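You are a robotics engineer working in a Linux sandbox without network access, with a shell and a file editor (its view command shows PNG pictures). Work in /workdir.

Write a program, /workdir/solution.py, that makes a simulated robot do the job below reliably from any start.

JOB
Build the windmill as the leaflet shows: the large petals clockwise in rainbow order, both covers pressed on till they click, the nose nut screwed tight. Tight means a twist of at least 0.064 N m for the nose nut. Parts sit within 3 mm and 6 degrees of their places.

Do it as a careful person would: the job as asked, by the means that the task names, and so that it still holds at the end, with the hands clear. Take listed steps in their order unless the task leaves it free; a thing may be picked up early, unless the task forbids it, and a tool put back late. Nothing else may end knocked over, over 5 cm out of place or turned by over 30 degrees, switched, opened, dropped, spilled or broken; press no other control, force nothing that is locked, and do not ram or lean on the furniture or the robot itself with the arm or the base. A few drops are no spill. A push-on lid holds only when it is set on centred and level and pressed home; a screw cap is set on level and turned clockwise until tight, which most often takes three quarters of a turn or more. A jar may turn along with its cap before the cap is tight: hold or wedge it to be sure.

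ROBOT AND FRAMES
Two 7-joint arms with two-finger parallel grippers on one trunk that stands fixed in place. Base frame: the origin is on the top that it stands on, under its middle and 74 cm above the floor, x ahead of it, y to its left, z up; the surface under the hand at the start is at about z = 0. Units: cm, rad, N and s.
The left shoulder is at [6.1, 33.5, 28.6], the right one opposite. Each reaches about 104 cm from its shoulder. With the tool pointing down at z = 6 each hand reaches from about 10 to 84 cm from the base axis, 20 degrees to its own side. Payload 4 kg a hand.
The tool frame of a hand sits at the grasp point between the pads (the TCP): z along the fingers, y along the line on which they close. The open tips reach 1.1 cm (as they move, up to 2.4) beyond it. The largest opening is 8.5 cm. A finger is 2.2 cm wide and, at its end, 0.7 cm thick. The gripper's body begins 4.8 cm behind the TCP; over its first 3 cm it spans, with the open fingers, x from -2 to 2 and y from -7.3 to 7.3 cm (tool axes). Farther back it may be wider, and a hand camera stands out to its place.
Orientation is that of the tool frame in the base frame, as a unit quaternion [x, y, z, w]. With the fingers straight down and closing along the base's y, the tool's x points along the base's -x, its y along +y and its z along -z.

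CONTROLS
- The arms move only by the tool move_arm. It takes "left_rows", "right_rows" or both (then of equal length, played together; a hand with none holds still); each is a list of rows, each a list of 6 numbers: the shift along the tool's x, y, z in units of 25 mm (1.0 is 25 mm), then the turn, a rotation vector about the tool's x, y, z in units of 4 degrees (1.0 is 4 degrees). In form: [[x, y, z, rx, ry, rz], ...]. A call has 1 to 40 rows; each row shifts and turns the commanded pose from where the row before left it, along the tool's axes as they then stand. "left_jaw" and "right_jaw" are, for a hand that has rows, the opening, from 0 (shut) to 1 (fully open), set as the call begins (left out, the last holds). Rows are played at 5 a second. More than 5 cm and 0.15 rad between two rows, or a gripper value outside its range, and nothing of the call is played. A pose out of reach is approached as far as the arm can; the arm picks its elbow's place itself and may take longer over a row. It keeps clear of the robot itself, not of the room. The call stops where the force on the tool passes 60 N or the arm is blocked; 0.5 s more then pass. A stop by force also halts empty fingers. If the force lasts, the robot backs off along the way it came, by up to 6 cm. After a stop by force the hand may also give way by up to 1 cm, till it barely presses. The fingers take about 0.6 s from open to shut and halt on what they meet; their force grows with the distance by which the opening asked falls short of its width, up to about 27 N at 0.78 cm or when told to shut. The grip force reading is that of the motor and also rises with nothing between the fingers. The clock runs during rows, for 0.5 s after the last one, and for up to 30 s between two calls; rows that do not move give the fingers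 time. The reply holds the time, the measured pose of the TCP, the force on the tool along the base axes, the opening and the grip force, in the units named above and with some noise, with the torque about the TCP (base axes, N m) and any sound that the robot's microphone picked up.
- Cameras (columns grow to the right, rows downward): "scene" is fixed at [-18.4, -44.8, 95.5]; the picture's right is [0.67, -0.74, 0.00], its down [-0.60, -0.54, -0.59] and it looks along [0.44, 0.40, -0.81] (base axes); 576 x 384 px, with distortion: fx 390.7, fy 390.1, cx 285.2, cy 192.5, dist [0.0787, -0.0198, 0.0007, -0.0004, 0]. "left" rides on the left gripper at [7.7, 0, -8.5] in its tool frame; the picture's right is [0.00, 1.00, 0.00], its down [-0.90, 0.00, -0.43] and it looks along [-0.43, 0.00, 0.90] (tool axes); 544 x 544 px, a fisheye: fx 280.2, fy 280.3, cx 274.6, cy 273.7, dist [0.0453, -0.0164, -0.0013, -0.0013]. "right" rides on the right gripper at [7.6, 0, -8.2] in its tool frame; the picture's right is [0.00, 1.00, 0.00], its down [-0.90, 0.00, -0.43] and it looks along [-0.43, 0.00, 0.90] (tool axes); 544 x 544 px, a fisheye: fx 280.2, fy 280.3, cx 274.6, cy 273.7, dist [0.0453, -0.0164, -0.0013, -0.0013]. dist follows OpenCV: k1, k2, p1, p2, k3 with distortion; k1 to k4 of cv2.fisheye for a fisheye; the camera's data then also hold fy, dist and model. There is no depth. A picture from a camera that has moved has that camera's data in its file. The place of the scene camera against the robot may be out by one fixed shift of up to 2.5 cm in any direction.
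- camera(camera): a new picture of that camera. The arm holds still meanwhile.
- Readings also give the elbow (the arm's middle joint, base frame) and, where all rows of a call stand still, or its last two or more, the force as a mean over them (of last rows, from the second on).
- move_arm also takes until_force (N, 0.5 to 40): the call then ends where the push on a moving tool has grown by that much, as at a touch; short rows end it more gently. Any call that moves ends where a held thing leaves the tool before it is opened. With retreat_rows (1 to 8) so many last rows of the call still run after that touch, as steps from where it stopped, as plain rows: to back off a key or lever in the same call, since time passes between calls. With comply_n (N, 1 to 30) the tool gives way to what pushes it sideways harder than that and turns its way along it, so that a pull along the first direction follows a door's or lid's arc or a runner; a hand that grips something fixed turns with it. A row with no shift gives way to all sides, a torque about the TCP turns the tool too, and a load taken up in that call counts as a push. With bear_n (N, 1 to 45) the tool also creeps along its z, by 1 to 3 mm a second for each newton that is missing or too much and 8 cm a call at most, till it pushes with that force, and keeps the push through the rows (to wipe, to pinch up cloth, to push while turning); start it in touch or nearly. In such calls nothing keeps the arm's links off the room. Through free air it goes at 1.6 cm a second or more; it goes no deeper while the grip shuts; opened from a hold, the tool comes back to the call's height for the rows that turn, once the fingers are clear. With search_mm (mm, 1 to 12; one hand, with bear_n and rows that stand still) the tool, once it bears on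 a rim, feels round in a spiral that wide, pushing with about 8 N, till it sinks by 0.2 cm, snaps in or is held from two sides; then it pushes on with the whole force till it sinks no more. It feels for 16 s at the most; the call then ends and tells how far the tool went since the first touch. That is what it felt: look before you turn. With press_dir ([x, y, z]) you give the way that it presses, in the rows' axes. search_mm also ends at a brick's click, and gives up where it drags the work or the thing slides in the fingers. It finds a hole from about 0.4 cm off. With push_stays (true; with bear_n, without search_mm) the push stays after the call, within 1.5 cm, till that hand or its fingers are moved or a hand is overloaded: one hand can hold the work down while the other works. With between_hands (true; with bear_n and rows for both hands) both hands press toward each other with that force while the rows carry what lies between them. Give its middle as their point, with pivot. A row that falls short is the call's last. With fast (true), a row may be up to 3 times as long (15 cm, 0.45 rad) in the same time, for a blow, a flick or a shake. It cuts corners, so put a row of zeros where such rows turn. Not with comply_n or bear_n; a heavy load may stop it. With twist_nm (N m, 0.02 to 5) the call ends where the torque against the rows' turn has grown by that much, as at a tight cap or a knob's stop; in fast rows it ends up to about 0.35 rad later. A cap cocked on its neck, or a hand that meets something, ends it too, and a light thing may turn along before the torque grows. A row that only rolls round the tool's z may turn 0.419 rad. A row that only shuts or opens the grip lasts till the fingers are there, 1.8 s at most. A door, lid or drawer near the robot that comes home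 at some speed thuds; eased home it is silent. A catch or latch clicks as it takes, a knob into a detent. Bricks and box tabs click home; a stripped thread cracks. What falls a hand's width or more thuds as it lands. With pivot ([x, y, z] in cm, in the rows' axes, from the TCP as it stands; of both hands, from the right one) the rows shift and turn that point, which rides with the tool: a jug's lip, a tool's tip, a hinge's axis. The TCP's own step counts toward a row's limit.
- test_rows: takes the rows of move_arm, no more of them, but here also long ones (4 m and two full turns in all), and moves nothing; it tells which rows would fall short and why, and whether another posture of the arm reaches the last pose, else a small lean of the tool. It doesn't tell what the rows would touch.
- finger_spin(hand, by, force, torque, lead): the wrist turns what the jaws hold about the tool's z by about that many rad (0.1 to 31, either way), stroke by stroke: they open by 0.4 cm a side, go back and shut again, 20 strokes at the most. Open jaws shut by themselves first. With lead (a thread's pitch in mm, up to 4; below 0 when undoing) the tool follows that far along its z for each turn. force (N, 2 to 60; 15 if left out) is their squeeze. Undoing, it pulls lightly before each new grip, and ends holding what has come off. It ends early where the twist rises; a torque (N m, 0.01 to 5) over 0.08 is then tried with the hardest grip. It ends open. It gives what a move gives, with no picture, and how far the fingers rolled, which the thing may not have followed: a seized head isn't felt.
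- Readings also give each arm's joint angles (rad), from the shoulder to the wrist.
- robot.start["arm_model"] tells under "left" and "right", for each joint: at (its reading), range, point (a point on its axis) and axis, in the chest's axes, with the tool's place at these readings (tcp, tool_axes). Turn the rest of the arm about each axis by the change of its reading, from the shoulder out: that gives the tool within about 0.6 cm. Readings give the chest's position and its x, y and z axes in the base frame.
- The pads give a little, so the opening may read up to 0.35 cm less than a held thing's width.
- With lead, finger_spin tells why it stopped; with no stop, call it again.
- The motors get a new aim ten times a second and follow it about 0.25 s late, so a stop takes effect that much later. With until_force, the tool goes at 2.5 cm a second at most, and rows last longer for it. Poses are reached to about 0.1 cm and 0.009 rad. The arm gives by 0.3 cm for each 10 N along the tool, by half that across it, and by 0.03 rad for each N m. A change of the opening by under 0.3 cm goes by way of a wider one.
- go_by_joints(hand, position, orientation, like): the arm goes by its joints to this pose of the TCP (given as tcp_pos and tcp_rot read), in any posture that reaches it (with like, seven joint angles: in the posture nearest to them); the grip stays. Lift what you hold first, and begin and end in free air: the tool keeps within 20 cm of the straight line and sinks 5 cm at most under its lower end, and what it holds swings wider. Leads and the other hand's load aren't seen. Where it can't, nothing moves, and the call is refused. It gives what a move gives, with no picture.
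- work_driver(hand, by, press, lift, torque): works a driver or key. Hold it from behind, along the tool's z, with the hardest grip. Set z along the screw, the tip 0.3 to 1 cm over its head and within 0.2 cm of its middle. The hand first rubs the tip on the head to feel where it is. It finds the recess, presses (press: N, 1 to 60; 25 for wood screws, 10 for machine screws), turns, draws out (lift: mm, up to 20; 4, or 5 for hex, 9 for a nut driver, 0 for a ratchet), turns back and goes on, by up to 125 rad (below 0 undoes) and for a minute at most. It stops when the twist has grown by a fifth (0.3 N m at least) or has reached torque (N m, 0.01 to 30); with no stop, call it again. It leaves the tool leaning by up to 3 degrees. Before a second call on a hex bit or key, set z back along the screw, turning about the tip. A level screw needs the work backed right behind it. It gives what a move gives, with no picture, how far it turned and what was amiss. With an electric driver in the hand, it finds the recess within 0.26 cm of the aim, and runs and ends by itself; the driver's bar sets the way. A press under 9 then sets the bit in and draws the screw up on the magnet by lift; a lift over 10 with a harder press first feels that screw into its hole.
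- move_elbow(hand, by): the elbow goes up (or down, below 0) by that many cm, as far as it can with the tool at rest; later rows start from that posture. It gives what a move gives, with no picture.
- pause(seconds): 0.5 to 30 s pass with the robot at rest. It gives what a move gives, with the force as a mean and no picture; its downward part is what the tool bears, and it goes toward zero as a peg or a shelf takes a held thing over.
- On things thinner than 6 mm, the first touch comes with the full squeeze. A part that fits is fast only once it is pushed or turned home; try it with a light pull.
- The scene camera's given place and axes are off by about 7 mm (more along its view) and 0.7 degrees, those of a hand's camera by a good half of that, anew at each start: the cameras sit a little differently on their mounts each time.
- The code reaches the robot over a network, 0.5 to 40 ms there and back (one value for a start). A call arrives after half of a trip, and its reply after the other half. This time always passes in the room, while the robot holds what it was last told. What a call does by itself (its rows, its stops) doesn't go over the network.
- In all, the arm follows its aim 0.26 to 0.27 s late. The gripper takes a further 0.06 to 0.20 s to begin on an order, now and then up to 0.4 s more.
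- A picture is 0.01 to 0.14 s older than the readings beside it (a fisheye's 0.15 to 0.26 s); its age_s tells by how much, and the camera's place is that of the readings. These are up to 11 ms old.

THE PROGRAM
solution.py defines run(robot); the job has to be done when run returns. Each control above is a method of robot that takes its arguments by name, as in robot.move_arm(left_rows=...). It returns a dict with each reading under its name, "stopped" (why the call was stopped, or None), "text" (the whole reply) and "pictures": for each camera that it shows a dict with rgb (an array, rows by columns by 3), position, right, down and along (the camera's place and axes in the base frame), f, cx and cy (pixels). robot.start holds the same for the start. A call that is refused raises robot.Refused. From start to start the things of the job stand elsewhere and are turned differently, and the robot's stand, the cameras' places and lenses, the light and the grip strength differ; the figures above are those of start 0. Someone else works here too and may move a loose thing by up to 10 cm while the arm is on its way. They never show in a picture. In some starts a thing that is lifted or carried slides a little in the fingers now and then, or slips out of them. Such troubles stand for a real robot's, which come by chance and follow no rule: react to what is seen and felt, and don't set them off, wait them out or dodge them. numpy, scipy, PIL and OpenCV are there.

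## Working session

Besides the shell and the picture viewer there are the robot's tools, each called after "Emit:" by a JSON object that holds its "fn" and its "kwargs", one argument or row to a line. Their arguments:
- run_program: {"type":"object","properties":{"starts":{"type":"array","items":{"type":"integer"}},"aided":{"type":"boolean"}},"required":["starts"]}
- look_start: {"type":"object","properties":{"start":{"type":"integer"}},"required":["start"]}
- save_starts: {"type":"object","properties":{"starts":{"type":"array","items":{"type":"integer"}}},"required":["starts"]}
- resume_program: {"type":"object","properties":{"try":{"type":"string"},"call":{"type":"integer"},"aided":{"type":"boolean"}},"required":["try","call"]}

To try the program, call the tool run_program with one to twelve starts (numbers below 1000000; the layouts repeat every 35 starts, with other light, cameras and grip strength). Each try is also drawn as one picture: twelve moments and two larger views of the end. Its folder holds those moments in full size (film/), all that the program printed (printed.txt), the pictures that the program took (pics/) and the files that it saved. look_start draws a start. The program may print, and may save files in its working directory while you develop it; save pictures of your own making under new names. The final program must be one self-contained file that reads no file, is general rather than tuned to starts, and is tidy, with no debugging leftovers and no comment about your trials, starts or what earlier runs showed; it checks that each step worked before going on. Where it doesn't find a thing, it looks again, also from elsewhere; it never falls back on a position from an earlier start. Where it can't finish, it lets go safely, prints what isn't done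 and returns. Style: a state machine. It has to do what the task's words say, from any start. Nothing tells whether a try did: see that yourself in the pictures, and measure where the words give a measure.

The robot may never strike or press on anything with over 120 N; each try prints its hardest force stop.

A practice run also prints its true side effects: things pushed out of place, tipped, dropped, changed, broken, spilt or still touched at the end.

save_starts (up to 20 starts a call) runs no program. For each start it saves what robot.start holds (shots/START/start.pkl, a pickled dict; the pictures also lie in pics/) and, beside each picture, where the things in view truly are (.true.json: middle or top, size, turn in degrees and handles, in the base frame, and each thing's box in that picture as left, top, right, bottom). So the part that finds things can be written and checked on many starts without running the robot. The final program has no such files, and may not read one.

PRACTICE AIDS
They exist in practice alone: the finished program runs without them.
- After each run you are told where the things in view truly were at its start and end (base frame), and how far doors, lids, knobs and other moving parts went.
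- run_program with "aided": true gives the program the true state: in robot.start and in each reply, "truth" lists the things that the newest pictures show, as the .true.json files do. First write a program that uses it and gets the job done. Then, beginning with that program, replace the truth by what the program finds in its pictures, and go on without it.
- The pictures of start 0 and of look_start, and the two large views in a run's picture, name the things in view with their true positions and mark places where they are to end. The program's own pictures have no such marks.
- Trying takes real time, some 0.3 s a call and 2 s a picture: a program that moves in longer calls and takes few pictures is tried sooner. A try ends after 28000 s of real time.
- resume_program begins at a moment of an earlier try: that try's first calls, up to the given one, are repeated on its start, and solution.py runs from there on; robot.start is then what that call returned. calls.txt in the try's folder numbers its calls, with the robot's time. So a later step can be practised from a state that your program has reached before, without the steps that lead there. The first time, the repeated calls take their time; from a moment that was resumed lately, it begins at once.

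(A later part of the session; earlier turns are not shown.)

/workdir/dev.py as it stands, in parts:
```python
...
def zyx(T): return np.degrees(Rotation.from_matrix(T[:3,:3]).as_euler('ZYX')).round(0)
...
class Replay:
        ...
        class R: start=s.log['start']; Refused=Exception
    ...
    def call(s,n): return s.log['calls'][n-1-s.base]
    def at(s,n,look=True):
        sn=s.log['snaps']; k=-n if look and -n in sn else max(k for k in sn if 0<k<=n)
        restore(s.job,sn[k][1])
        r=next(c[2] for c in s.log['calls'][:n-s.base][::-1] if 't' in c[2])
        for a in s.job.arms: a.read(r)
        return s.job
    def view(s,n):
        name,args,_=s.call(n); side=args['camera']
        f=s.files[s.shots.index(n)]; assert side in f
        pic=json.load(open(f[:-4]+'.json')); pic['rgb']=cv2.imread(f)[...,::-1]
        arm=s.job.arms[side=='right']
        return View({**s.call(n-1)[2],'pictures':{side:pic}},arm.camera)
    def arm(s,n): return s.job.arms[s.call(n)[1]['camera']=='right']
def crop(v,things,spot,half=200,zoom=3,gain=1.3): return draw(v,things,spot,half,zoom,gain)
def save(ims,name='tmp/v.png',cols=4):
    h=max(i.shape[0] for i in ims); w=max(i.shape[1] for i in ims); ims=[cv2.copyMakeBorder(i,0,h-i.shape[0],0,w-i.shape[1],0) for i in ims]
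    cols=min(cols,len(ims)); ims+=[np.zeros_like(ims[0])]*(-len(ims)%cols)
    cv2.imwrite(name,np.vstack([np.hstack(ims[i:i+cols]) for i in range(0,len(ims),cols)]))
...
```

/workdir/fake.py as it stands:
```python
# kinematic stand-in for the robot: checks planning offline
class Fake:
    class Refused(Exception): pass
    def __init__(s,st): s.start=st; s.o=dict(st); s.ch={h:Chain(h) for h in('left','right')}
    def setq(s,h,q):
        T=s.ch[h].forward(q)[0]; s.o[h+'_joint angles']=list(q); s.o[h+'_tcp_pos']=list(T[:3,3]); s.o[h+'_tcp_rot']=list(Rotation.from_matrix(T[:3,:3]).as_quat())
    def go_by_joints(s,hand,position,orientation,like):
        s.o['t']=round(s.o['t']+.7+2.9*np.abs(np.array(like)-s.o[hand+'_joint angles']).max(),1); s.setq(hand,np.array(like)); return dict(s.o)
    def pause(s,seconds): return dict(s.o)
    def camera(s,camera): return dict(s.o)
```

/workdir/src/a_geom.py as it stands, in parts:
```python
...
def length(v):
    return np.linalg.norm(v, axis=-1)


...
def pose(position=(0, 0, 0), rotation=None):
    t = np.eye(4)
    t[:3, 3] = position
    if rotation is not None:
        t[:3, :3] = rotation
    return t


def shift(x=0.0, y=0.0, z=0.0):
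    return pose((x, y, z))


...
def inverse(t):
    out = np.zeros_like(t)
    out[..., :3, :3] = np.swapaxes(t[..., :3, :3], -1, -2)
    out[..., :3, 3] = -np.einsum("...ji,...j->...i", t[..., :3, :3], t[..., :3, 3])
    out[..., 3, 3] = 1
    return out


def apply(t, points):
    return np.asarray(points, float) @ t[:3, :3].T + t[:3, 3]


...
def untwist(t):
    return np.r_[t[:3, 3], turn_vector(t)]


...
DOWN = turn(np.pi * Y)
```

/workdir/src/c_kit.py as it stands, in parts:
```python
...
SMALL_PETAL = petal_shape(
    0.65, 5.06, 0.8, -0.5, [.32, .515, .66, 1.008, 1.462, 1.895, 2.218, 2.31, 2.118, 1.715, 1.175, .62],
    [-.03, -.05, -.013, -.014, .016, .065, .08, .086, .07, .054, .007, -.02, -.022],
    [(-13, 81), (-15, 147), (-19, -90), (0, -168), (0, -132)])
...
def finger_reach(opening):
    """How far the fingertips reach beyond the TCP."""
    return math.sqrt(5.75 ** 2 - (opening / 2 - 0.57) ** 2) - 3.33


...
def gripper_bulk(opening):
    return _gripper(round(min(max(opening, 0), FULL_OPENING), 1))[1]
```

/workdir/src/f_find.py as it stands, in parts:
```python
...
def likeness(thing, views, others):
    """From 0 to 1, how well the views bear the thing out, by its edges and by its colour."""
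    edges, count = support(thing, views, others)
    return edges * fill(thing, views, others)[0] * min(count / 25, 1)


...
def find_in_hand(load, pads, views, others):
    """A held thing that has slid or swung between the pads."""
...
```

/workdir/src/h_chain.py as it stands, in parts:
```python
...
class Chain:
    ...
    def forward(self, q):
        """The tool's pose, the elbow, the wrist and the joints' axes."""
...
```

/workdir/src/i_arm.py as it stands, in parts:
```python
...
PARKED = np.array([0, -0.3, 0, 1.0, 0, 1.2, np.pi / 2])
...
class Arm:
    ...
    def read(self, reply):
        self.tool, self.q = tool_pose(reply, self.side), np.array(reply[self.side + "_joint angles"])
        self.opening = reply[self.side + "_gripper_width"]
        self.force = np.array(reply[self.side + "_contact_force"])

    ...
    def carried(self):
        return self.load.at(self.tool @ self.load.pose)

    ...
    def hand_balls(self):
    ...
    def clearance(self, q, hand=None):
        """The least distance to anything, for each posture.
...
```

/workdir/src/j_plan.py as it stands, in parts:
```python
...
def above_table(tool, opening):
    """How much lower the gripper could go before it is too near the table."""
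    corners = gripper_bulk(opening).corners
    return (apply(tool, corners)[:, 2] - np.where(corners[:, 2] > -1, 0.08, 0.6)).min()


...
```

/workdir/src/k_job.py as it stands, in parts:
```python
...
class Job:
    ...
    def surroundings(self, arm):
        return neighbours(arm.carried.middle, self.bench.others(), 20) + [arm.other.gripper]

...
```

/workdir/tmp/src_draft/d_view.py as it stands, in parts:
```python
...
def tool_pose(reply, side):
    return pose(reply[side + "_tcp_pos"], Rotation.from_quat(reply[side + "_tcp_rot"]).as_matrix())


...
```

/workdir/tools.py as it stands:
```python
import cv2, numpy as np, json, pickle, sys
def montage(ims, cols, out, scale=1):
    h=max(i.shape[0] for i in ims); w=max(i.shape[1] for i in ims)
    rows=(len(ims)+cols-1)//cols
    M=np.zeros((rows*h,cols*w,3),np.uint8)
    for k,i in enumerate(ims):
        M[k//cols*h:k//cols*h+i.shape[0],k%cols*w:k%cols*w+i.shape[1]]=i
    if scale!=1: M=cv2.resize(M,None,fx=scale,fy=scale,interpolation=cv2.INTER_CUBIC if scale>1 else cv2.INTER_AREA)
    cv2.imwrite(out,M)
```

```bash
cd /workdir && python3 summ.py 016
```

```text
== 016_start2
187 gate 1.71 [0. 0.] STOP6 [ 0.03 0.01 1.66 -0. -0. 0. ] <red petal right>
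192 gate 1.71 [0. 0.] STOP5 [-0. 0.07 1.66 0.01 -0. 0. ] 
195 gate 1.71 [0.14 0. ] STOP5 [ 0.11 0.12 1.62 -0. -0. 0. ] 
200 gate 1.71 [-0.07 0.12] STOP5 [-0.1 0.12 1.69 -0. -0. 0. ] 
203 gate 1.71 [-0.07 -0.12] STOP6 [ 0.11 -0.06 1.63 -0. -0. -0. ] 
205 gate 1.71 [ 0.07 -0.12] STOP5 [ 0.11 0.02 1.64 0. -0. -0. ] 
210 gate 1.71 [0.07 0.12] STOP5 [ 0.05 0.13 1.66 0. -0. -0. ] 
215 gate 1.71 [-0.14 0. ] STOP5 [ 0.01 -0.09 1.65 -0.01 -0. -0. ] 
217 gate 1.71 [0.28 0. ] STOP6 [ 0.15 0.19 1.62 0. -0. 0. ] 
222 gate 1.71 [-0.14 0.24] STOP5 [-0.22 0.17 1.73 -0. -0. 0. ] 
227 gate 1.71 [-0.14 -0.24] STOP6 [ 0.17 -0.23 1.6 0.01 -0. 0. ] 
242 TROUBLE it does not go down into its seat 
250 find_hold 2 0.43 [ 0.26 0. -0.32 0. 0.02 0.01] 
251 ! go_by_joints ['heard: thud'] 
255 hub not seen 0.01 
265 hub not seen 0.01 
265 seated? red petal 0.04 47 [-0.03 0.01 -0.01] [ 0. -0. 0.01] 
277 hub not seen 0.0 
277 seated? red petal 0.11 571 [-0.01 -0.8 -0.79] [ 0.02 -0.05 0.04] 
277 PLAN orange petal  right cost 21.1 w 1.17 dir [-0.95 -0. 0.31] [ 17. -61. 1.] <orange petal right>
325 refused left [ 1.464 1.398 0.606 0.312 -1.215 0.777 -1.454] [ 1.343 0.943 0.201 0.408 -0.303 1.272 -0.287] <orange petal left>
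331 hub not seen 0.0 
338 hub not seen 0.01 
338 seated? orange petal 0.01 215 [0. 0.02 0.01] [ 0. -0.01 -0. ] 
350 hub not seen 0.0 
350 seated? red petal 0.03 660 [-0.3 0.19 0.13] [0.05 0.12 0.14] 
350 seated? orange petal 0.01 645 [-0.17 0.02 0.17] [-0.01 -0.02 0.02] 
374 hub not seen 0.0 <yellow petal left>
381 hub not seen 0.0 
381 seated? yellow petal 0.00 220 [-0.01 0.01 -0.01] [ 0. 0. -0.] 
396 hub not seen 0.0 
396 seated? red petal 0.01 608 [-0.22 -0.06 -0.01] [0.03 0.03 0.01] 
396 seated? orange petal 0.01 642 [-0.11 0.07 -0.04] [0. 0.01 0.02] 
396 seated? yellow petal 0.00 576 [-0.09 -0.03 0.06] [-0.01 -0.01 0. ] 
419 hub not seen 0.02 <green petal left>
427 hub not seen 0.01 
427 seated? green petal 0.03 66 [ 0.1 -0.09 -0.03] [-0.01 -0.01 0.01] 
441 hub not seen 0.01 
441 seated? red petal 0.02 644 [-0.29 0.17 0.15] [-0. 0.05 0.16] 
441 seated? orange petal 0.01 639 [-0.15 0.17 0. ] [0.02 0. 0.03] 
441 seated? yellow petal 0.01 569 [ 0.07 -0.01 0.12] [0.04 0.01 0.03] 
441 seated? green petal 0.00 667 [ 0.03 0.05 -0.03] [0. 0.01 0.01] 
464 hub not seen 0.01 <blue petal left>
474 hub not seen 0.01 
474 seated? blue petal 0.00 217 [-0.02 -0.03 -0. ] [ 0. -0. 0.01] 
487 hub not seen 0.01 
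487 seated? red petal 0.01 644 [-0.28 0.18 0.17] [0. 0.03 0.15] 
487 seated? orange petal 0.01 643 [-0.21 0.13 -0.02] [-0.01 -0.01 0.03] 
487 seated? yellow petal 0.01 574 [-0.11 0.07 0.11] [0.03 0.02 0.04] 
487 seated? green petal 0.01 638 [ 0.1 0.07 -0.05] [ 0.01 -0.01 0.01] 
487 seated? blue petal 0.01 646 [-0.05 -0.06 0.11] [ 0.01 0.03 -0.01] 
509 hub not seen 0.01 <purple petal right>
516 hub not seen 0.03 
516 seated? purple petal 0.00 178 [-0.01 -0.01 -0.02] [ 0. 0.01 -0.01] 
528 hub not seen 0.02 
528 seated? red petal 0.03 592 [-0.18 -0.13 0.12] [0.02 0.03 0.03] 
528 seated? orange petal 0.01 617 [-0.12 0.16 0.03] [-0. -0.03 -0.01] 
528 seated? yellow petal 0.00 620 [-0.05 0.07 0.03] [-0.04 0.06 0.04] 
528 seated? green petal 0.02 603 [ 0.09 -0.04 -0.18] [0. 0.01 0. ] 
528 seated? blue petal 0.00 634 [ 0. 0.02 -0.01] [-0. 0.01 -0. ] 
528 seated? purple petal 0.01 572 [ 0.02 -0.05 -0.11] [0.01 0.01 0.03] 
562 press 10 8.26 [-0.8 -0.7 0.3] <large cover left>
564 press 18 7.08 [-0.6 0.8 1.2] 
569 press 18 6.86 [-0.8 -0.1 3.5] 
576 press 30 6.86 [-1.5 2.3 5.7] 
582 press 40 6.86 [-1.1 0.5 5.9] 
601 seated? large cover 0.09 1092 [-0.06 0.07 -0.02] [-0.03 0. -0.02] 
641 hub not seen 0.21 <small hub right>
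641 seated? small hub 0.14 561 [0.03 0.03 0.32] [ 0.01 0.07 -0.03] 
652 hub not seen 0.1 
652 seated? small hub 0.11 1840 [-0.01 0.1 -0.06] [-0.04 -0.06 -0.02] 
690 hub not seen 0.21 <small petal 1 right>
697 hub not seen 0.24 
697 seated? small petal 1 0.04 83 [-0.09 0.17 -0.04] [-0.02 -0.01 -0.02] 
709 hub not seen 0.09 
709 seated? small petal 1 0.03 416 [-0.05 0.02 -0.09] [-0.08 -0.02 0.03] 
709 PLAN small petal 2  right cost 22.3 w 1.2 dir [0. 0.99 0.1 ] [ 59. -23. 1.] <small petal 2 right>
764 hub not seen 0.13 
772 hub not seen 0.13 
772 seated? small petal 2 0.00 156 [0.08 0.08 0.06] [-0. -0.01 -0. ] 
784 hub not seen 0.09 
784 seated? small petal 1 0.03 430 [ 0.07 0.18 -0.18] [-0.03 -0.01 0.01] 
784 seated? small petal 2 0.02 367 [ 0.2 0.14 -0.07] [-0. -0.04 0.02] 
784 PLAN small petal 3  right cost 21.9 w 1.2 dir [0. 0.99 0.1 ] [ 68. -27. 1.] <small petal 3 right>
829 hub not seen 0.12 
839 hub not seen 0.16 
839 seated? small petal 3 0.00 156 [ 0.29 -0.1 0.09] [-0. -0.02 -0.04] 
851 hub not seen 0.09 
851 seated? small petal 1 0.03 441 [-0.08 0.07 -0.05] [-0.03 0.02 0.05] 
851 seated? small petal 2 0.02 403 [-0.06 -0.09 0.27] [-0.02 -0.06 0.05] 
851 seated? small petal 3 0.04 449 [-0.27 0.03 0.16] [-0.03 0.01 -0.03] 
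869 ! go_by_joints ['stopped (right hand): the held thing left the tool; the commanded pose is now the measured one'] <small cover right>
869 TROUBLE it has slipped out of the fingers 
878 found small cover [ 29.691 -45.922 0.75 ] 0.0 
914 press 10 13.26 [ 0.4 -0.6 0.1] <small cover left>
916 press 18 12.14 [-0.4 0.8 1.9] snap 
949 thread [-0.61 -0.35] STOP6 [-0.59 -0.31 1.02 -0. -0. 0. ] <nose nut left>
955 thread [0. 0.] STOP6 [ 0.03 -0.06 1.03 0. -0. 0. ] 
958 thread [0. 0.] STOP10 [-0.07 0.07 0.41 -0. -0. -0.01] 
989 real 1996 cpu 278 MB 928 
== 016_start3
42 TROUBLE something is no longer where it was <collar right>
56 found collar [32.672 53.728 0.7 ] 0.0 
191 TROUBLE the right arm has no free way <nose nut clearing left>
195 TROUBLE the right arm has no free way 
199 TROUBLE the right arm has no free way 
203 TROUBLE the right arm has no free way 
203 stop 
203 real 503 cpu 107 MB 473 
== 016_start6
206 gate 1.71 [0. 0.] STOP6 [-0.05 0.02 1.42 -0. -0. -0.01] <red petal right>
265 refused left [ 1.11 0.845 -0.892 1.536 0.92 1.192 2.815] [ 0.419 0.22 -0.773 2.278 2.067 0.047 1.567] <yellow petal left>
266 refused left [ 0.777 0.522 -0.805 1.906 1.477 0.595 2.204] [ 0.419 0.22 -0.773 2.278 2.067 0.047 1.567] 
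501 find_hold 2 0.76 [-0.03 -0.04 0.16 -0.01 -0. -0. ] <small petal 1 left>
696 thread [-0.68 -0.18] STOP7 [-0.61 0.2 0.82 0. 0. -0. ] <nose nut right>
702 thread [0. 0.] STOP8 [-0.03 0.15 0.79 0. -0. -0. ] 
705 thread [0. 0.] STOP6 [-0.01 0.04 0.82 0. -0. -0. ] 
709 thread [0.14 0. ] STOP7 [ 0.12 0.01 0.82 0. 0. -0. ] 
715 thread [-0.07 0.12] STOP10 [ 0.04 0.28 0.21 -0. -0. -0. ] 
734 seated? nose nut 0.66 145 [ 0.16 -0.08 0.44] [ 0.04 -0.01 0.03] 
744 real 1640 cpu 178 MB 790 
== 016_start9
164 gate 10.24 [0. 0.] STOP4 [-0.04 0.19 10.23 0. -0. -0.01] <large hub right>
169 gate 10.24 [0. 0.] STOP5 [-0.03 -0.09 10.21 -0. 0. 0. ] 
210 gate 1.71 [0. 0.] STOP5 [-0.02 -0.05 1.68 0. -0. -0. ] <red petal left>
213 gate 1.71 [0. 0.] STOP6 [ 0.08 0.02 1.71 0. -0. -0. ] 
217 gate 1.71 [0.14 0. ] STOP5 [-0.15 0.06 1.6 0. -0. -0. ] 
314 refused right [1.414 0.576 0.056 2.244 2.627 0.468 2.327] [ 0.566 0.194 -0.326 2.035 1.223 1.043 2.479] <green petal right>
378 refused left [ 1. 0.374 0.38 2.244 -1.189 0.511 -0.763] [ 1.044 0.053 0.118 1.949 -0.45 0.384 0.104] <purple petal left>
394 hub 0.36 -0.006 [4.8 0.1 0. 0. 0. 0.3] 
417 TROUBLE something is no longer where it was <large cover right>
434 found large cover [47.685 29.057 0.75 ] 0.0 
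468 press 10 11.06 [-0.1 -0.1 1. ] <large cover left>
470 press 18 10.58 [-0.6 0.3 0.7] snap 
504 gate 5.18 [0. 0.] STOP4 [ 0.1 -0.05 5.17 -0.01 -0.01 -0.01] <small hub right>
507 gate 5.18 [0. 0.] STOP5 [ 0.07 -0. 5.18 -0. -0. 0. ] 
511 gate 5.18 [0.14 0. ] STOP4 [-0.21 -0.03 5.18 0. 0. 0. ] 
514 gate 5.18 [-0.07 0.12] STOP4 [ 0.02 -0.12 5.18 0. 0. 0. ] 
519 gate 5.18 [-0.07 -0.12] STOP5 [0.11 0.04 5.18 0. 0.01 0. ] 
521 gate 5.18 [ 0.07 -0.12] STOP5 [-0.06 0.09 5.14 -0.01 -0. 0. ] 
531 PLAN small petal 1  right cost 27.3 w 1.56 dir [0. 0.21 0.98] [ 41. -39. 1.] <small petal 1 right>
609 PLAN small petal 2  right cost 21.0 w 0.2 dir [-0.62 0.69 -0.38] [ 63. -48. 1.] <small petal 2 right>
686 PLAN small petal 3  left cost 19.0 w 1.2 dir [ 0. 0.99 -0.1 ] [ 58. -31. 1.] <small petal 3 left>
701 TROUBLE the fingers did not close on it as they should 
715 found small petal 3 [ 58.241 -30.983 1.442] 1.41 
715 PLAN small petal 3  right cost 19.5 w 1.2 dir [ 0. 0.99 -0.1 ] [ 58. -31. 1.] <small petal 3 right>
729 TROUBLE the fingers did not close on it as they should 
741 found small petal 3 [ 58.95 -31.247 1.464] 1.41 
741 PLAN small petal 3  left cost 20.6 w 1.2 dir [ 0. 0.99 -0.1 ] [ 59. -31. 1.] <small petal 3 left>
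756 TROUBLE the fingers did not close on it as they should 
772 found small petal 3 [ 59.095 -31.519 1.451] 1.41 
772 PLAN small petal 3  right cost 21.1 w 1.2 dir [0. 0.99 0.1 ] [ 59. -32. 1.] <small petal 3 right>
927 thread [-0.6 0.35] STOP5 [ 0.27 0.73 1.03 -0. -0. -0. ] <nose nut right>
931 thread [0. 0.] STOP10 [ 0.12 -0.04 0.43 -0. -0. -0. ] 
957 seated? nose nut 0.64 143 [ 0.08 -0.11 0.49] [-0. -0.03 0.03] 
968 real 1966 cpu 232 MB 842 
== 016_start10
528 refused left [ 0.876 0.782 -0.044 1.792 -2.243 0.518 -1.99 ] [ 0.867 0.305 0.115 1.467 -0.591 0.961 -1.063] <small petal 2 right>
650 press 10 15.99 [-0.8 0. 0.3] <small cover right>
652 press 18 15.42 [-0.7 1.1 2.3] snap 
683 thread [-0.61 -0.35] STOP5 [-0.76 0.06 1.06 0.01 -0. -0. ] <nose nut right>
688 thread [0. 0.] STOP9 [ 0.01 0.06 0.45 -0. -0. -0. ] 
718 real 1651 cpu 188 MB 858 
== 016_start13
83 TROUBLE the fingers did not close on it as they should <yellow petal clearing right>
95 found yellow petal [44.731 -5.485 1.557] 0.22 
445 hub 0.3 -0.012 [3.5 0.1 0. 0. 0. 0.3] <purple petal left>
602 confirm 0.33 147 0.75 [ 0. 0.06 0.07 -0. -0. -0.01] <small petal 2 left>
620 find_hold 2 0.43 [-0.09 0.02 -0.08 -0.02 0.02 0.02] 
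777 thread [-0. -0.7] STOP5 [ 0.15 -0.72 1.08 -0.01 0. 0. ] <nose nut left>
780 thread [0. 0.] STOP9 [-0.03 -0.06 0.46 0.01 0. 0. ] 
812 real 1771 cpu 223 MB 887 
```

View /workdir/runs/016_start2/film.png

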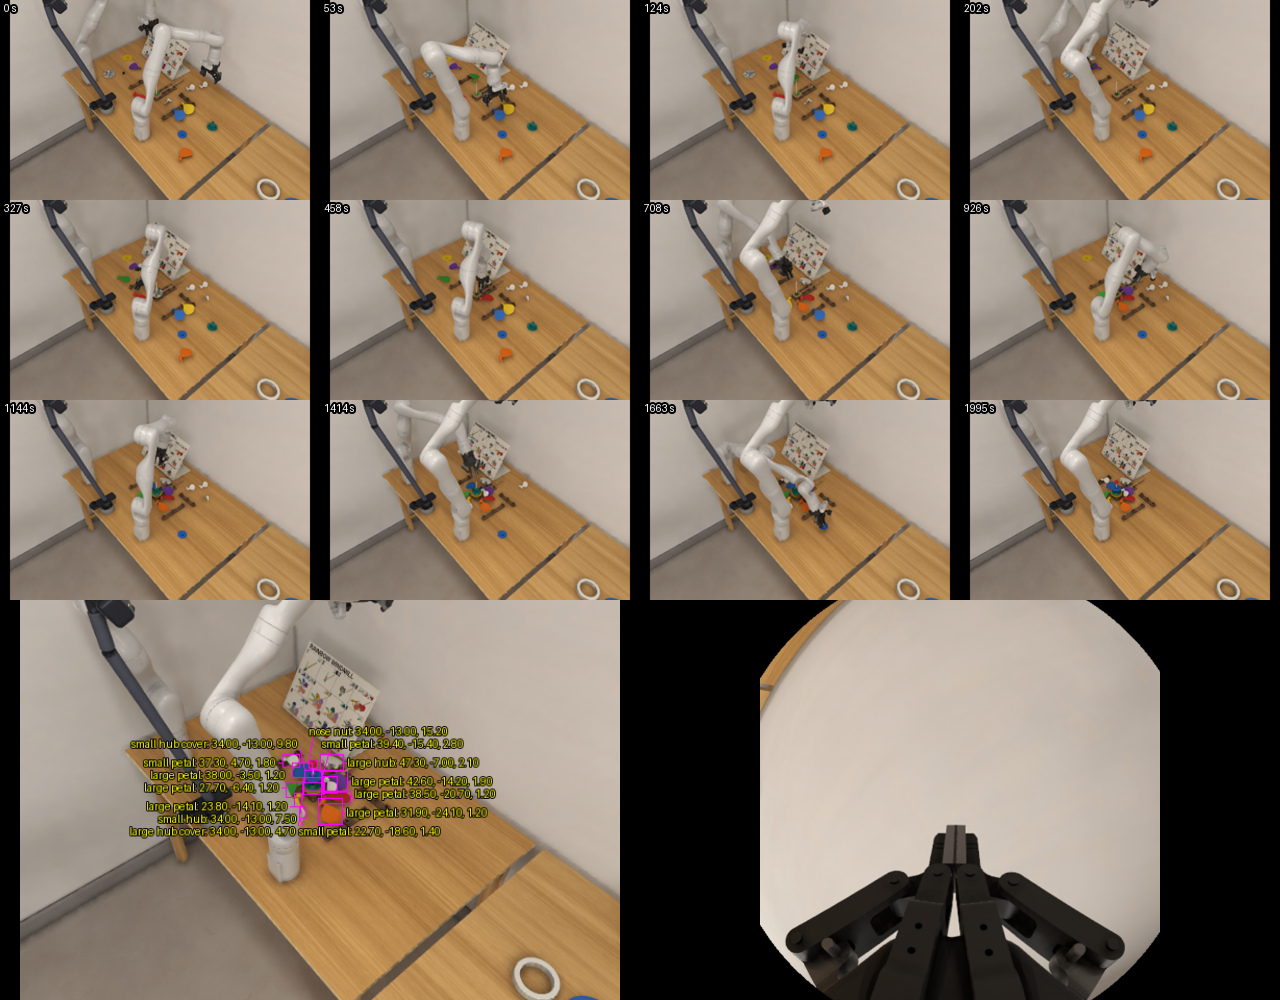

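```bash
cd /workdir && grep -n "" runs/016_start2/notes.txt | sed -n 1,75p | cut -d: -f2- | cut -c1-170 | grep -v "^\[[0-9]* [0-9]*\] \(shut\|rest\|LAY\)" | tail -52
```

```text
[97 206] PLAN small petal 1 clearing right cost 3.3 w 0.2 dir [ 0.09 0.87 -0.48] [ 36. -23. 1.]
[107 231] confirm 0.75 230 0.79 [ 0.02 -0.01 -0.04 -0.01 -0.01 0. ]
[117 242] hold [0.73 0.07 0.02] False 0.15
[125 257] PLAN large hub  right cost 1.4 w 2.2 dir [ 0.41 -0. 0.91] [21. 30. 2.]
[133 273] confirm 0.82 1349 0.83 [-0.03 -0.03 0. 0. -0. 0.01]
[141 282] hold [0.81 0.02 0.01] False 2.12
[141 282] INSERT
[145 291] hold [0.78 0. 0.01] False 2.12
[150 297] gate 11.28 [0. 0.] None [-0.04 0.04 10.93 -0. -0. 0. ]
[154 301] gate 10.24 [0. 0.] None [-0.07 -0.08 9.86 -0. -0. -0. ]
[156 308] down [-0.05 -0.05 -0. 0. -0. 0.01] [-0.2 -0.9 1. ] 
[160 312] hub 0.84 0.012 [0 0 0 0 0 0]
[160 312] seated? large hub 0.84 627 [ 0.02 -0.07 0.03] [ 0. -0. 0.]
[160 312] PLAN red petal  right cost 3.3 w 1.17 dir [-0. -0. 1.] [23. -6. 1.]
[169 328] confirm 0.82 225 0.82 [ 0.01 -0.01 0. -0. 0. 0. ]
[179 338] hold [0.55 0.14 0.04] False 1.2
[179 338] INSERT
[184 349] hold hidden True
[184 349] hub 0.81 -0.0 [0 0 0 0 0 0]
[187 352] gate 1.71 [0. 0.] STOP6 [ 0.03 0.01 1.66 -0. -0. 0. ]
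[192 358] gate 1.71 [0. 0.] STOP5 [-0. 0.07 1.66 0.01 -0. 0. ]
[195 361] gate 1.71 [0.14 0. ] STOP5 [ 0.11 0.12 1.62 -0. -0. 0. ]
[200 366] gate 1.71 [-0.07 0.12] STOP5 [-0.1 0.12 1.69 -0. -0. 0. ]
[203 369] gate 1.71 [-0.07 -0.12] STOP6 [ 0.11 -0.06 1.63 -0. -0. -0. ]
[205 371] gate 1.71 [ 0.07 -0.12] STOP5 [ 0.11 0.02 1.64 0. -0. -0. ]
[210 376] gate 1.71 [0.07 0.12] STOP5 [ 0.05 0.13 1.66 0. -0. -0. ]
[215 381] gate 1.71 [-0.14 0. ] STOP5 [ 0.01 -0.09 1.65 -0.01 -0. -0. ]
[217 384] gate 1.71 [0.28 0. ] STOP6 [ 0.15 0.19 1.62 0. -0. 0. ]
[222 389] gate 1.71 [-0.14 0.24] STOP5 [-0.22 0.17 1.73 -0. -0. 0. ]
[227 394] gate 1.71 [-0.14 -0.24] STOP6 [ 0.17 -0.23 1.6 0.01 -0. 0. ]
[229 396] gate 1.71 [ 0.14 -0.24] None [ 0.33 -0.04 1.25 -0. -0. 0. ]
[230 398] down [ 0.34 -0.05 1.17 -0. -0.01 0. ] [-0.7 0. -0.1] 
[234 405] down [ 0.39 -0.05 1.11 -0. -0.01 -0. ] [ 1. -1.2 -1.1] 
[237 411] down [ 0.37 -0.02 1.11 -0. -0. -0. ] [ 0.7 -1.8 0.7] 
[240 418] down [ 0.36 -0.01 1.11 -0. -0. -0. ] [ 0.9 -2. 0.2] 
[242 423] TROUBLE it does not go down into its seat
[242 423] RECOVER
[246 426] hold [0.39 0.01 0.01] False 1.2
[250 439] find_hold 2 0.43 [ 0.26 0. -0.32 0. 0.02 0.01]
[250 439] INSERT
[251 441] ! go_by_joints ['heard: thud']
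[255 447] hold hidden True
[255 447] hub not seen 0.01
[260 453] gate 1.71 [0. 0.] None [-0.02 0.06 1.29 0. -0. -0. ]
[261 456] down [ 0.01 -0.09 -0.31 -0. 0. 0. ] [-0.7 -0.1 -1.7] 
[265 460] hub not seen 0.01
[265 460] seated? red petal 0.04 47 [-0.03 0.01 -0.01] [ 0. -0. 0.01]
[265 460] INSPECT
[277 482] hub not seen 0.0
[277 482] seated? red petal 0.11 571 [-0.01 -0.8 -0.79] [ 0.02 -0.05 0.04]
[277 482] PLAN orange petal  right cost 21.1 w 1.17 dir [-0.95 -0. 0.31] [ 17. -61. 1.]
[286 509] confirm 0.87 427 0.88 [-0.01 -0.09 0.04 0. -0.01 0. ]
```

```bash
cd /workdir && cat > tmp/t14.py <<'EOF'
exec(open('/workdir/dev.py').read())
rp=Replay('016_start2'); ims=[]
ns=[n for n in rp.shots if 150<n<256]; print(ns)
for n in ns:
    job=rp.at(n); v=rp.view(n); b=job.bench; a=rp.arm(n)
    th=[p for p in b.parts if p.pose is not None and length(p.middle-b.foot)<12]+[x.carried for x in job.arms if x.load]
    spot=a.carried.middle*.3+.7*a.tool[:3,3] if a.load else b.foot+[0,0,6]
    ims.append(crop(v,th,spot,180,2))
save(ims)
for n in range(226,251):
    c=rp.call(n); r=c[2]
    if 't' in r: print(n,c[0],c[1].get('until_force'),r['right_tcp_pos'],r['right_contact_force'],r['right_torque'],r['right_gripper_width'],(r['stopped'] or '')[:20])
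EOF
python3 tmp/t14.py
```

```text
[160, 166, 169, 179, 184, 246, 249, 255]
226 move_arm 6 [36.1, -15.3, 10.77] [0.1, -0.4, -0.1] [0.02, -0.02, -0.04] 1.2 
227 move_arm 4 [36.08, -15.37, 10.36] [0.9, 0.7, 0.2] [0.0, 0.0, -0.03] 1.2 stopped in row 6 (ri
228 move_arm 6 [36.26, -15.3, 10.79] [0.6, -0.1, 0.9] [-0.04, 0.01, -0.01] 1.2 
229 move_arm 4 [36.34, -15.32, 10.01] [1.2, 0.2, 1.1] [-0.06, -0.05, -0.04] 1.2 
230 move_arm 4 [36.32, -15.33, 9.93] [-0.7, 0.0, -0.1] [-0.01, -0.04, 0.01] 1.2 stopped in row 4 (ri
231 move_arm None [36.38, -15.39, 9.86] [-0.1, -2.2, 4.6] [-0.11, -0.06, 0.05] 1.2 
232 move_arm None [36.37, -15.39, 9.86] [0.0, -2.5, 5.1] [-0.15, -0.12, 0.03] 1.2 
233 move_arm None [36.34, -15.38, 9.89] [2.3, -1.1, -2.4] [-0.15, -0.21, -0.02] 1.2 
234 move_arm 4 [36.36, -15.37, 9.87] [1.0, -1.2, -1.1] [-0.06, -0.1, 0.01] 1.2 stopped in row 4 (ri
235 move_arm None [36.37, -15.32, 9.87] [1.1, -2.5, 7.2] [-0.17, -0.08, 0.09] 1.2 
236 move_arm None [36.37, -15.32, 9.87] [1.0, -2.8, 1.9] [-0.11, -0.12, 0.05] 1.2 
237 move_arm 4 [36.38, -15.34, 9.87] [0.7, -1.8, 0.7] [-0.1, -0.11, 0.02] 1.2 stopped in row 3 (ri
238 move_arm None [36.37, -15.34, 9.87] [0.8, -1.2, 4.1] [-0.11, -0.13, 0.0] 1.2 
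239 move_arm None [36.37, -15.35, 9.87] [2.3, -0.2, 1.7] [-0.09, -0.18, -0.04] 1.2 
240 move_arm 4 [36.38, -15.33, 9.87] [0.9, -2.0, 0.2] [-0.15, -0.14, -0.02] 1.2 stopped in row 3 (ri
241 move_arm None [36.37, -15.35, 9.85] [0.6, -2.6, 9.9] [-0.11, -0.08, 0.04] 1.2 
242 move_arm None [36.35, -15.36, 9.85] [2.8, -0.7, 1.6] [-0.1, -0.16, 0.01] 1.2 
243 move_arm 15 [36.32, -15.34, 11.94] [1.2, -1.7, -0.5] [-0.12, -0.05, 0.0] 1.2 
244 move_arm None [36.33, -15.29, 17.75] [-0.1, 0.5, -0.9] [-0.06, 0.0, -0.01] 1.2 
245 pause None [36.33, -15.28, 17.74] [0.4, -0.8, -0.9] [-0.01, -0.04, -0.02] 1.2 
247 go_by_joints None [36.33, -15.28, 17.74] [0.6, -0.1, -0.4] [-0.02, 0.03, 0.02] 1.2 
248 pause None [36.33, -15.28, 17.74] [-0.3, -0.6, -0.5] [-0.04, -0.03, 0.01] 1.2 
250 go_by_joints None [36.33, -15.28, 17.74] [-0.3, -0.4, -1.0] [-0.03, -0.04, 0.03] 1.2 
```

View /workdir/tmp/v.png

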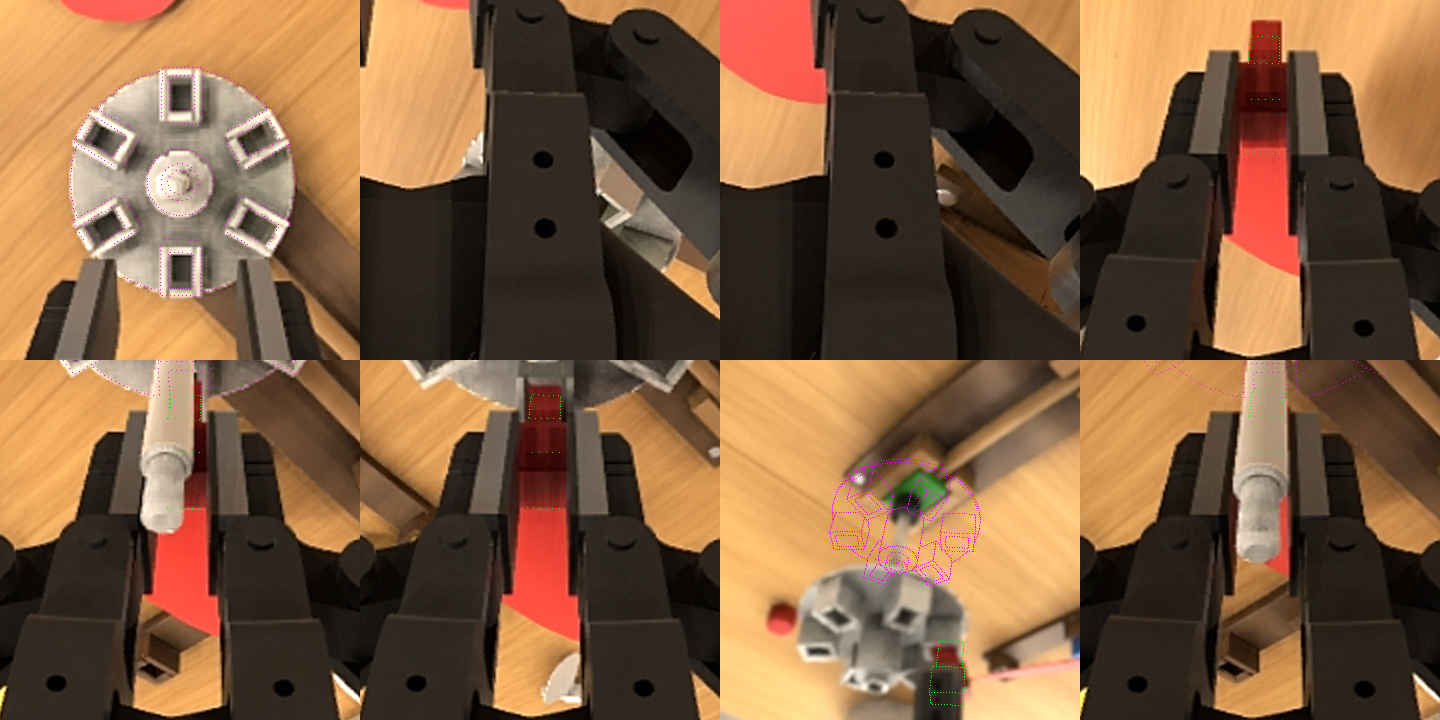

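```bash
cd /workdir && cat > tmp/t15.py <<'EOF'
import re,glob,collections
rows=collections.defaultdict(list)
for d in sorted(glob.glob('/workdir/runs/01[456]*')):
    part='';holds=[];gates=0;w=''
    for l in open(d+'/notes.txt'):
        t=l.split()
        if len(t)<3: continue
        n=t[0][1:]
        if t[2]=='PLAN': part=' '.join(l.split('PLAN ')[1].split('cost')[0].split()[:2]); holds=[]; gates=0
        if t[2]=='HAND_OVER': holds=['H']
        if t[2]=='hold': holds.append('hid' if t[3]=='hidden' else '/'.join(re.findall(r'\d\.\d*',l.split(']',1)[1])[:3])+('S' if 'True' in l else ''))
        if t[2]=='find_hold': holds.append('F'+t[4])
        if t[2]=='gate' and 'STOP' in l: gates+=1
        if t[2]=='seated?' and holds:
            k='large petal' if 'petal' in part and 'small' not in part else part
            rows[k].append((gates,d.split('/')[-1][1:].replace('start',''),n,part[:3],holds)); holds=[]
for k,v in rows.items():
    print(k,len(v),collections.Counter(r[0] for r in v))
    if 'petal' in k:
        for r in v:
            if r[0] or any(h[0]=='0' and float(h.split('/')[0])<.62 for h in r[4]): print('   ',*r[:4],*r[4])
EOF
python3 tmp/t15.py
```

```text
collar right 10 Counter({0: 9, 1: 1})
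large hub 15 Counter({0: 13, 3: 1, 2: 1})
large petal 77 Counter({0: 72, 3: 2, 26: 1, 11: 1, 1: 1})
    0 14_1 246 ora 0.55/0.07/0.01 0.78/0.16/0.04
    3 15_13 514 red 0.85/0.18/0.02 0.87/0.03/0.01
    26 15_13 661 ora 0.78/0.12/0.01 0.86/0.04/0.02 0.87/0.03/0.01 0.85/0.01/0.01
    11 16_2 265 red 0.55/0.14/0.04 hid 0.39/0.01/0.01 F0.43 hid
    1 16_6 216 red 0.86/0.02/0.01 hid
    3 16_9 225 red 0.85/0.01/0.02 hid
small hub 12 Counter({0: 9, 1: 2, 6: 1})
small petal 36 Counter({0: 36})
    0 14_8 650 sma H F0.76 0.32/0.03/0.03 F0.71 0.73/0.05/0.01
    0 15_15 551 sma H F0.64 0.2/0.02/0.03 F0.57 0.69/0.04/0.01
    0 16_13 652 sma H F0.43 0.2/0.03/0.02 F0.55 0.62/0.04/0.01
nose nut 11 Counter({0: 10, 4: 1})
collar left 6 Counter({0: 6})
large cover 1 Counter({0: 1})
```

```bash
cd /workdir && cat > tmp/t16.py <<'EOF'
exec(open('/workdir/dev.py').read())
import re
M=collections.defaultdict(list)
for d in sorted(glob.glob('/workdir/runs/01[456]*')):
    for l in open(d+'/notes.txt'):
        t=l.split()
        if len(t)<4: continue
        if t[2]=='PLAN': part=l.split('PLAN ')[1].split('cost')[0].split(); part=('L petal' if part[1]=='petal' and part[0]!='small' else ' '.join(part[:2 if part[0]!='collar' else 1]))+' '+l.split(' w ')[1].split()[0]
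        if t[2]=='hold' and t[3]!='hidden': M[part].append(float(re.findall(r'\d\.\d*',l.split(']',1)[1])[0]))
for k,v in M.items(): print(k,len(v),np.percentile(v,[0,5,15,50,90]).round(2))
rp=Replay('016_start2'); job=rp.at(179); a=rp.arm(179); v=rp.view(179)
others=job.surroundings(a); pads=a.tool@shift(z=1.6)
s=find_in_hand(a.carried,pads,[v],others); print(likeness(s,[v],others),untwist(inverse(pads)@s.pose@inverse(a.carried.pose)@pads))
ims=[crop(v,[s],a.tool[:3,3],200,3)]
for n in (166,169):
    job=rp.at(n); v=rp.view(n); p=job.bench.parts[2]; ims.append(crop(v,[p],p.pose[:3,3],200,3))
save(ims)
for n in range(169,180):
    c=rp.call(n); r=c[2]
    if 't' in r: print(n,c[0],c[1].get('until_force'),r['right_tcp_pos'],r['right_contact_force'],r['right_torque'],r['right_gripper_width'],(r['stopped'] or '')[:20])
EOF
python3 tmp/t16.py
```

```text
collar 1.8 32 [0.34 0.5  0.56 0.74 0.86]
large hub 2.2 30 [0.5  0.67 0.72 0.77 0.8 ]
L petal 1.17 108 [0.12 0.63 0.76 0.85 0.89]
small petal 0.2 91 [0.2  0.48 0.64 0.77 0.88]
L petal 1.56 62 [0.55 0.76 0.82 0.88 0.93]
large cover 2.36 26 [0.61 0.65 0.75 0.79 0.87]
small hub 2.2 24 [0.51 0.52 0.59 0.66 0.7 ]
small cover 2.36 27 [0.57 0.6  0.63 0.69 0.75]
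nose nut 2.6 35 [0.4  0.47 0.53 0.69 0.8 ]
small petal 1.56 3 [0.84 0.84 0.84 0.84 0.86]
small petal 1.2 14 [0.32 0.35 0.39 0.73 0.9 ]
L petal 1.2 2 [0.8  0.81 0.82 0.86 0.91]
0.9199047537489777 [-0.428  0.01   0.353 -0.014  0.304 -0.007]
170 move_arm 8 [25.15, -1.59, 5.31] [0.1, 0.1, -0.5] [0.01, -0.02, -0.01] 2.12 
171 move_arm 6 [24.28, -1.45, 3.95] [0.2, -1.2, -0.2] [0.01, -0.01, 0.01] 2.12 
172 move_arm 6 [24.24, -1.41, 3.97] [0.0, -0.9, -0.2] [0.0, 0.01, 0.01] 2.12 
173 move_arm 6 [24.27, -1.4, 3.85] [-0.3, 1.3, -0.5] [0.0, -0.01, -0.01] 2.12 
174 move_arm 6 [24.2, -1.37, 3.84] [-0.4, 0.1, 0.1] [0.02, -0.01, 0.01] 2.12 
175 move_arm None [24.2, -1.37, 3.85] [0.3, 0.4, 0.2] [0.02, 0.03, 0.0] 1.2 
176 move_arm 15 [24.01, -1.37, 5.92] [0.3, -0.3, -0.1] [0.0, 0.0, 0.02] 1.2 
177 move_arm None [24.27, -1.36, 11.82] [0.0, -0.2, 0.1] [-0.02, -0.01, 0.01] 1.2 
178 pause None [24.28, -1.33, 11.88] [-0.4, -0.3, 0.1] [0.03, -0.01, -0.01] 1.2 
```

View /workdir/tmp/v.png

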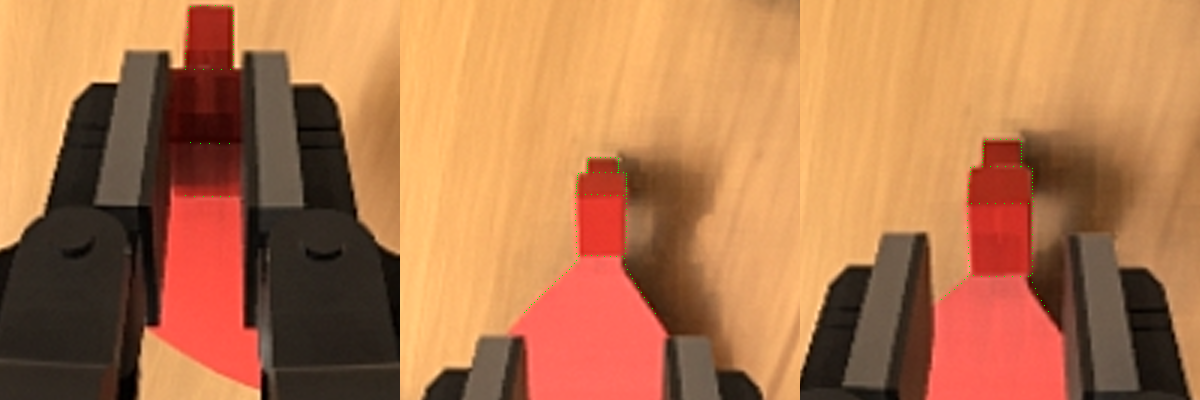

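```bash
cd /workdir && tail -22 runs/016_start3/notes.txt | cut -c1-150; grep -A3 "PLAN small petal" runs/016_start9/notes.txt | cut -c1-150 | tail -32; cat > tmp/t17.py <<'EOF'
exec(open('/workdir/dev.py').read())
rp=Replay('016_start3')
for n in range(182,196):
    c=rp.call(n); r=c[2]
    if 't' in r: print(n,c[0],c[1].get('hand'),r['left_tcp_pos'],r['right_tcp_pos'],r['right_joint angles'])
job=rp.at(191); L,R=job.arms
print(R.clearance(R.q,R.hand_balls()),R.clearance(np.r_[PARKED[:6],R.q[6]],R.hand_balls()), L.q)
for x in np.linspace(0,1,11): print('%.1f'%R.clearance(R.q+(np.r_[PARKED[:6],R.q[6]]-R.q)*x,R.hand_balls()),end=' ')
print(L.chain.forward(L.q)[1:3],R.chain.forward(R.q)[1:3])
EOF
python3 tmp/t17.py
```

```text
[164 314] LAY_DOWN
[167 323] rest True [ 0.04 0.08 0.05 -0.01 0. -0. ]
[171 327] PLAN nose nut clearing left cost 3.1 w 2.6 dir [ 0.21 -0. 0.98] [33. 15. 1.]
[179 346] confirm 0.62 278 0.64 [-0.03 -0.08 0. 0. 0. 0.04]
[182 350] shut 2.61 of 2.6
[186 354] hold [0.53 0.07 0. ] True 2.61
[191 366] TROUBLE the right arm has no free way
[191 366] RECOVER
[195 372] hold [0.63 0.08 0. ] False 2.61
[195 372] LAY_DOWN
[195 372] TROUBLE the right arm has no free way
[195 372] RECOVER
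[199 378] hold [0.64 0.02 0. ] False 2.61
[199 378] LAY_DOWN
[199 378] TROUBLE the right arm has no free way
[199 378] RECOVER
[203 384] hold [0.61 0. 0. ] False 2.61
[203 384] LAY_DOWN
[203 384] TROUBLE the right arm has no free way
[203 384] RECOVER
[203 384] stop
[203 384] real 503 cpu 107 MB 473
[621 1071] shut 0.15 of 0.2
[625 1075] hold hidden True
--
[634 1091] PLAN small petal 2  right cost 13.1 w 0.2 dir [-0.34 0.83 -0.45] [ 59. -53. 1.]
[642 1103] confirm 0.58 84 0.75 [ 0.05 0.13 0.02 0.02 -0. -0.03]
[646 1108] shut 0.16 of 0.2
[650 1112] hold hidden True
--
[686 1187] PLAN small petal 3  left cost 19.0 w 1.2 dir [ 0. 0.99 -0.1 ] [ 58. -31. 1.]
[694 1204] confirm 0.87 328 0.89 [ 0.02 -0.01 -0.04 0.01 -0. 0.01]
[700 1211] shut 0.02 of 1.2
[701 1212] TROUBLE the fingers did not close on it as they should
--
[715 1240] PLAN small petal 3  right cost 19.5 w 1.2 dir [ 0. 0.99 -0.1 ] [ 58. -31. 1.]
[724 1268] confirm 0.88 318 0.89 [ 0.01 0. -0. 0.01 -0. 0. ]
[728 1273] shut 0.0 of 1.2
[729 1274] TROUBLE the fingers did not close on it as they should
--
[741 1299] PLAN small petal 3  left cost 20.6 w 1.2 dir [ 0. 0.99 -0.1 ] [ 59. -31. 1.]
[751 1319] confirm 0.85 328 0.86 [-0. 0. -0.04 0. -0. 0.01]
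[755 1324] shut 0.02 of 1.2
[756 1326] TROUBLE the fingers did not close on it as they should
--
[772 1364] PLAN small petal 3  right cost 21.1 w 1.2 dir [0. 0.99 0.1 ] [ 59. -32. 1.]
[780 1382] confirm 0.78 293 0.79 [-0.01 -0.01 -0.01 0. -0. 0. ]
[783 1386] shut 1.18 of 1.2
[787 1390] hold [0.71 0.03 0.02] False 1.18
--
[794 1406] PLAN small petal 3  right cost 16.7 w 0.2 dir [-0.54 0.74 -0.41] [ 59. -38. 1.]
[802 1425] confirm 0.80 157 0.78 [ 0.02 0.02 -0.02 -0. 0.01 0. ]
[808 1431] shut 0.18 of 0.2
[812 1435] hold hidden True
182 move_arm None [33.25, 14.98, 2.8] [43.1, -32.92, 82.83] [0.01, -0.298, 0.002, 0.995, 0.012, 1.206, 0.476]
183 move_arm None [33.3, 14.93, 4.79] [43.1, -32.92, 82.83] [0.01, -0.298, 0.002, 0.995, 0.012, 1.206, 0.476]
184 move_arm None [33.22, 15.04, 10.79] [43.1, -32.92, 82.83] [0.01, -0.298, 0.002, 0.995, 0.012, 1.206, 0.476]
185 pause None [33.18, 15.01, 10.75] [43.1, -32.92, 82.83] [0.01, -0.298, 0.002, 0.995, 0.012, 1.206, 0.476]
187 go_by_joints right [33.18, 15.01, 10.75] [36.47, -8.57, 54.75] [0.438, -0.213, -0.3, 1.459, 0.134, 1.262, 0.489]
188 go_by_joints right [33.18, 15.01, 10.75] [15.7, -8.16, 33.4] [0.869, -0.126, -0.607, 1.918, 0.265, 1.33, 0.487]
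189 go_by_joints right [33.18, 15.01, 10.75] [21.65, 15.32, 22.19] [1.468, 0.651, -0.361, 1.585, 0.995, 1.375, 0.881]
190 pause None [33.19, 15.0, 10.75] [21.65, 15.33, 22.16] [1.466, 0.651, -0.363, 1.585, 0.995, 1.374, 0.88]
192 move_arm None [33.24, 15.09, 12.72] [21.65, 15.33, 22.17] [1.466, 0.651, -0.363, 1.585, 0.995, 1.374, 0.881]
193 move_arm None [33.29, 15.02, 13.87] [21.65, 15.33, 22.17] [1.466, 0.651, -0.363, 1.585, 0.995, 1.374, 0.881]
194 pause None [33.27, 15.04, 13.82] [21.65, 15.33, 22.17] [1.466, 0.651, -0.363, 1.585, 0.995, 1.374, 0.881]
0.4052005302140991 24.84 [ 0.738  0.433 -0.012  2.098  0.271  0.745 -2.356]
0.4 -3.5 -8.1 -6.6 -2.1 6.9 15.8 16.3 17.3 20.4 24.8 (array([19.421, 21.525, 66.78 ]), array([32.096,  8.692, 41.033])) (array([ 9.227, -7.881, 62.191]), array([-0.068, 16.142, 44.171]))
```

```bash
cd /workdir && cat > tmp/t18.py <<'EOF'
exec(open('/workdir/dev.py').read())
rp=Replay('016_start9'); ims=[]
for n in (694,724,751,780):
    job=rp.at(n); v=rp.view(n); p=job.bench.parts[12]; a=rp.arm(n)
    ims.append(crop(v,[p],p.middle,170,2))
    k=next(k for k in range(n,n+10) if rp.call(k)[1].get(a.side+'_jaw')==0); T=tool_pose(rp.call(k)[2],a.side)
    loc=inverse(T)@p.pose; peg=apply(loc,SMALL_PETAL.solids[1]); head=apply(loc,SMALL_PETAL.solids[0])
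    print(n,'peg x',peg[:,0].min().round(2),peg[:,0].max().round(2),'y',peg[:,1].min().round(2),peg[:,1].max().round(2),'z-tip',(peg[:,2].min()-finger_reach(1.2)).round(2),(peg[:,2].max()-finger_reach(1.2)).round(2),'world z',apply(p.pose,SMALL_PETAL.solids[1])[:,2].round(2)[:8],rp.call(k)[2][a.side+'_contact_force'],zyx(T@DOWN), above_table(T,1.2))
    im=np.full((340,340,3),255,np.uint8)
    def px(q): return np.round(np.c_[q[:,0]*30+170,q[:,2]*30+120]).astype(np.int32)
    for s in SMALL_PETAL.solids+SMALL_PETAL.blades: cv2.polylines(im,[cv2.convexHull(px(apply(loc,s)))],True,(0,0,255))
    cv2.polylines(im,[cv2.convexHull(px(gripper_bulk(1.2).solids[0]))],True,(0,0,0)); ims.append(im)
save(ims)
EOF
python3 tmp/t18.py
```

```text
694 peg x -0.38 1.4 y -0.57 0.65 z-tip -0.13 0.8 world z [0.05 0.31 0.8  1.05 0.33 0.59 1.08 1.33] [0.5, 0.0, 0.9] [ 59.  14. -15.] 0.20031057688333315
724 peg x -0.46 1.31 y -0.6 0.6 z-tip -0.12 0.81 world z [0.04 0.29 0.79 1.04 0.32 0.57 1.07 1.32] [-0.7, -0.1, -0.9] [ 58.  15. -14.] 0.21469075607266058
751 peg x -0.49 1.29 y -0.54 0.67 z-tip -0.17 0.76 world z [0.07 0.32 0.82 1.07 0.35 0.6  1.1  1.35] [1.0, 0.0, 0.5] [ 60.  15. -14.] 0.21136778997189248
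780 peg x -1.35 0.42 y -0.59 0.62 z-tip -0.51 0.44 world z [0.05 0.31 0.8  1.06 0.33 0.58 1.08 1.33] [-1.0, -1.1, 0.6] [-118.   -3.   13.] 0.18766000276718758
```

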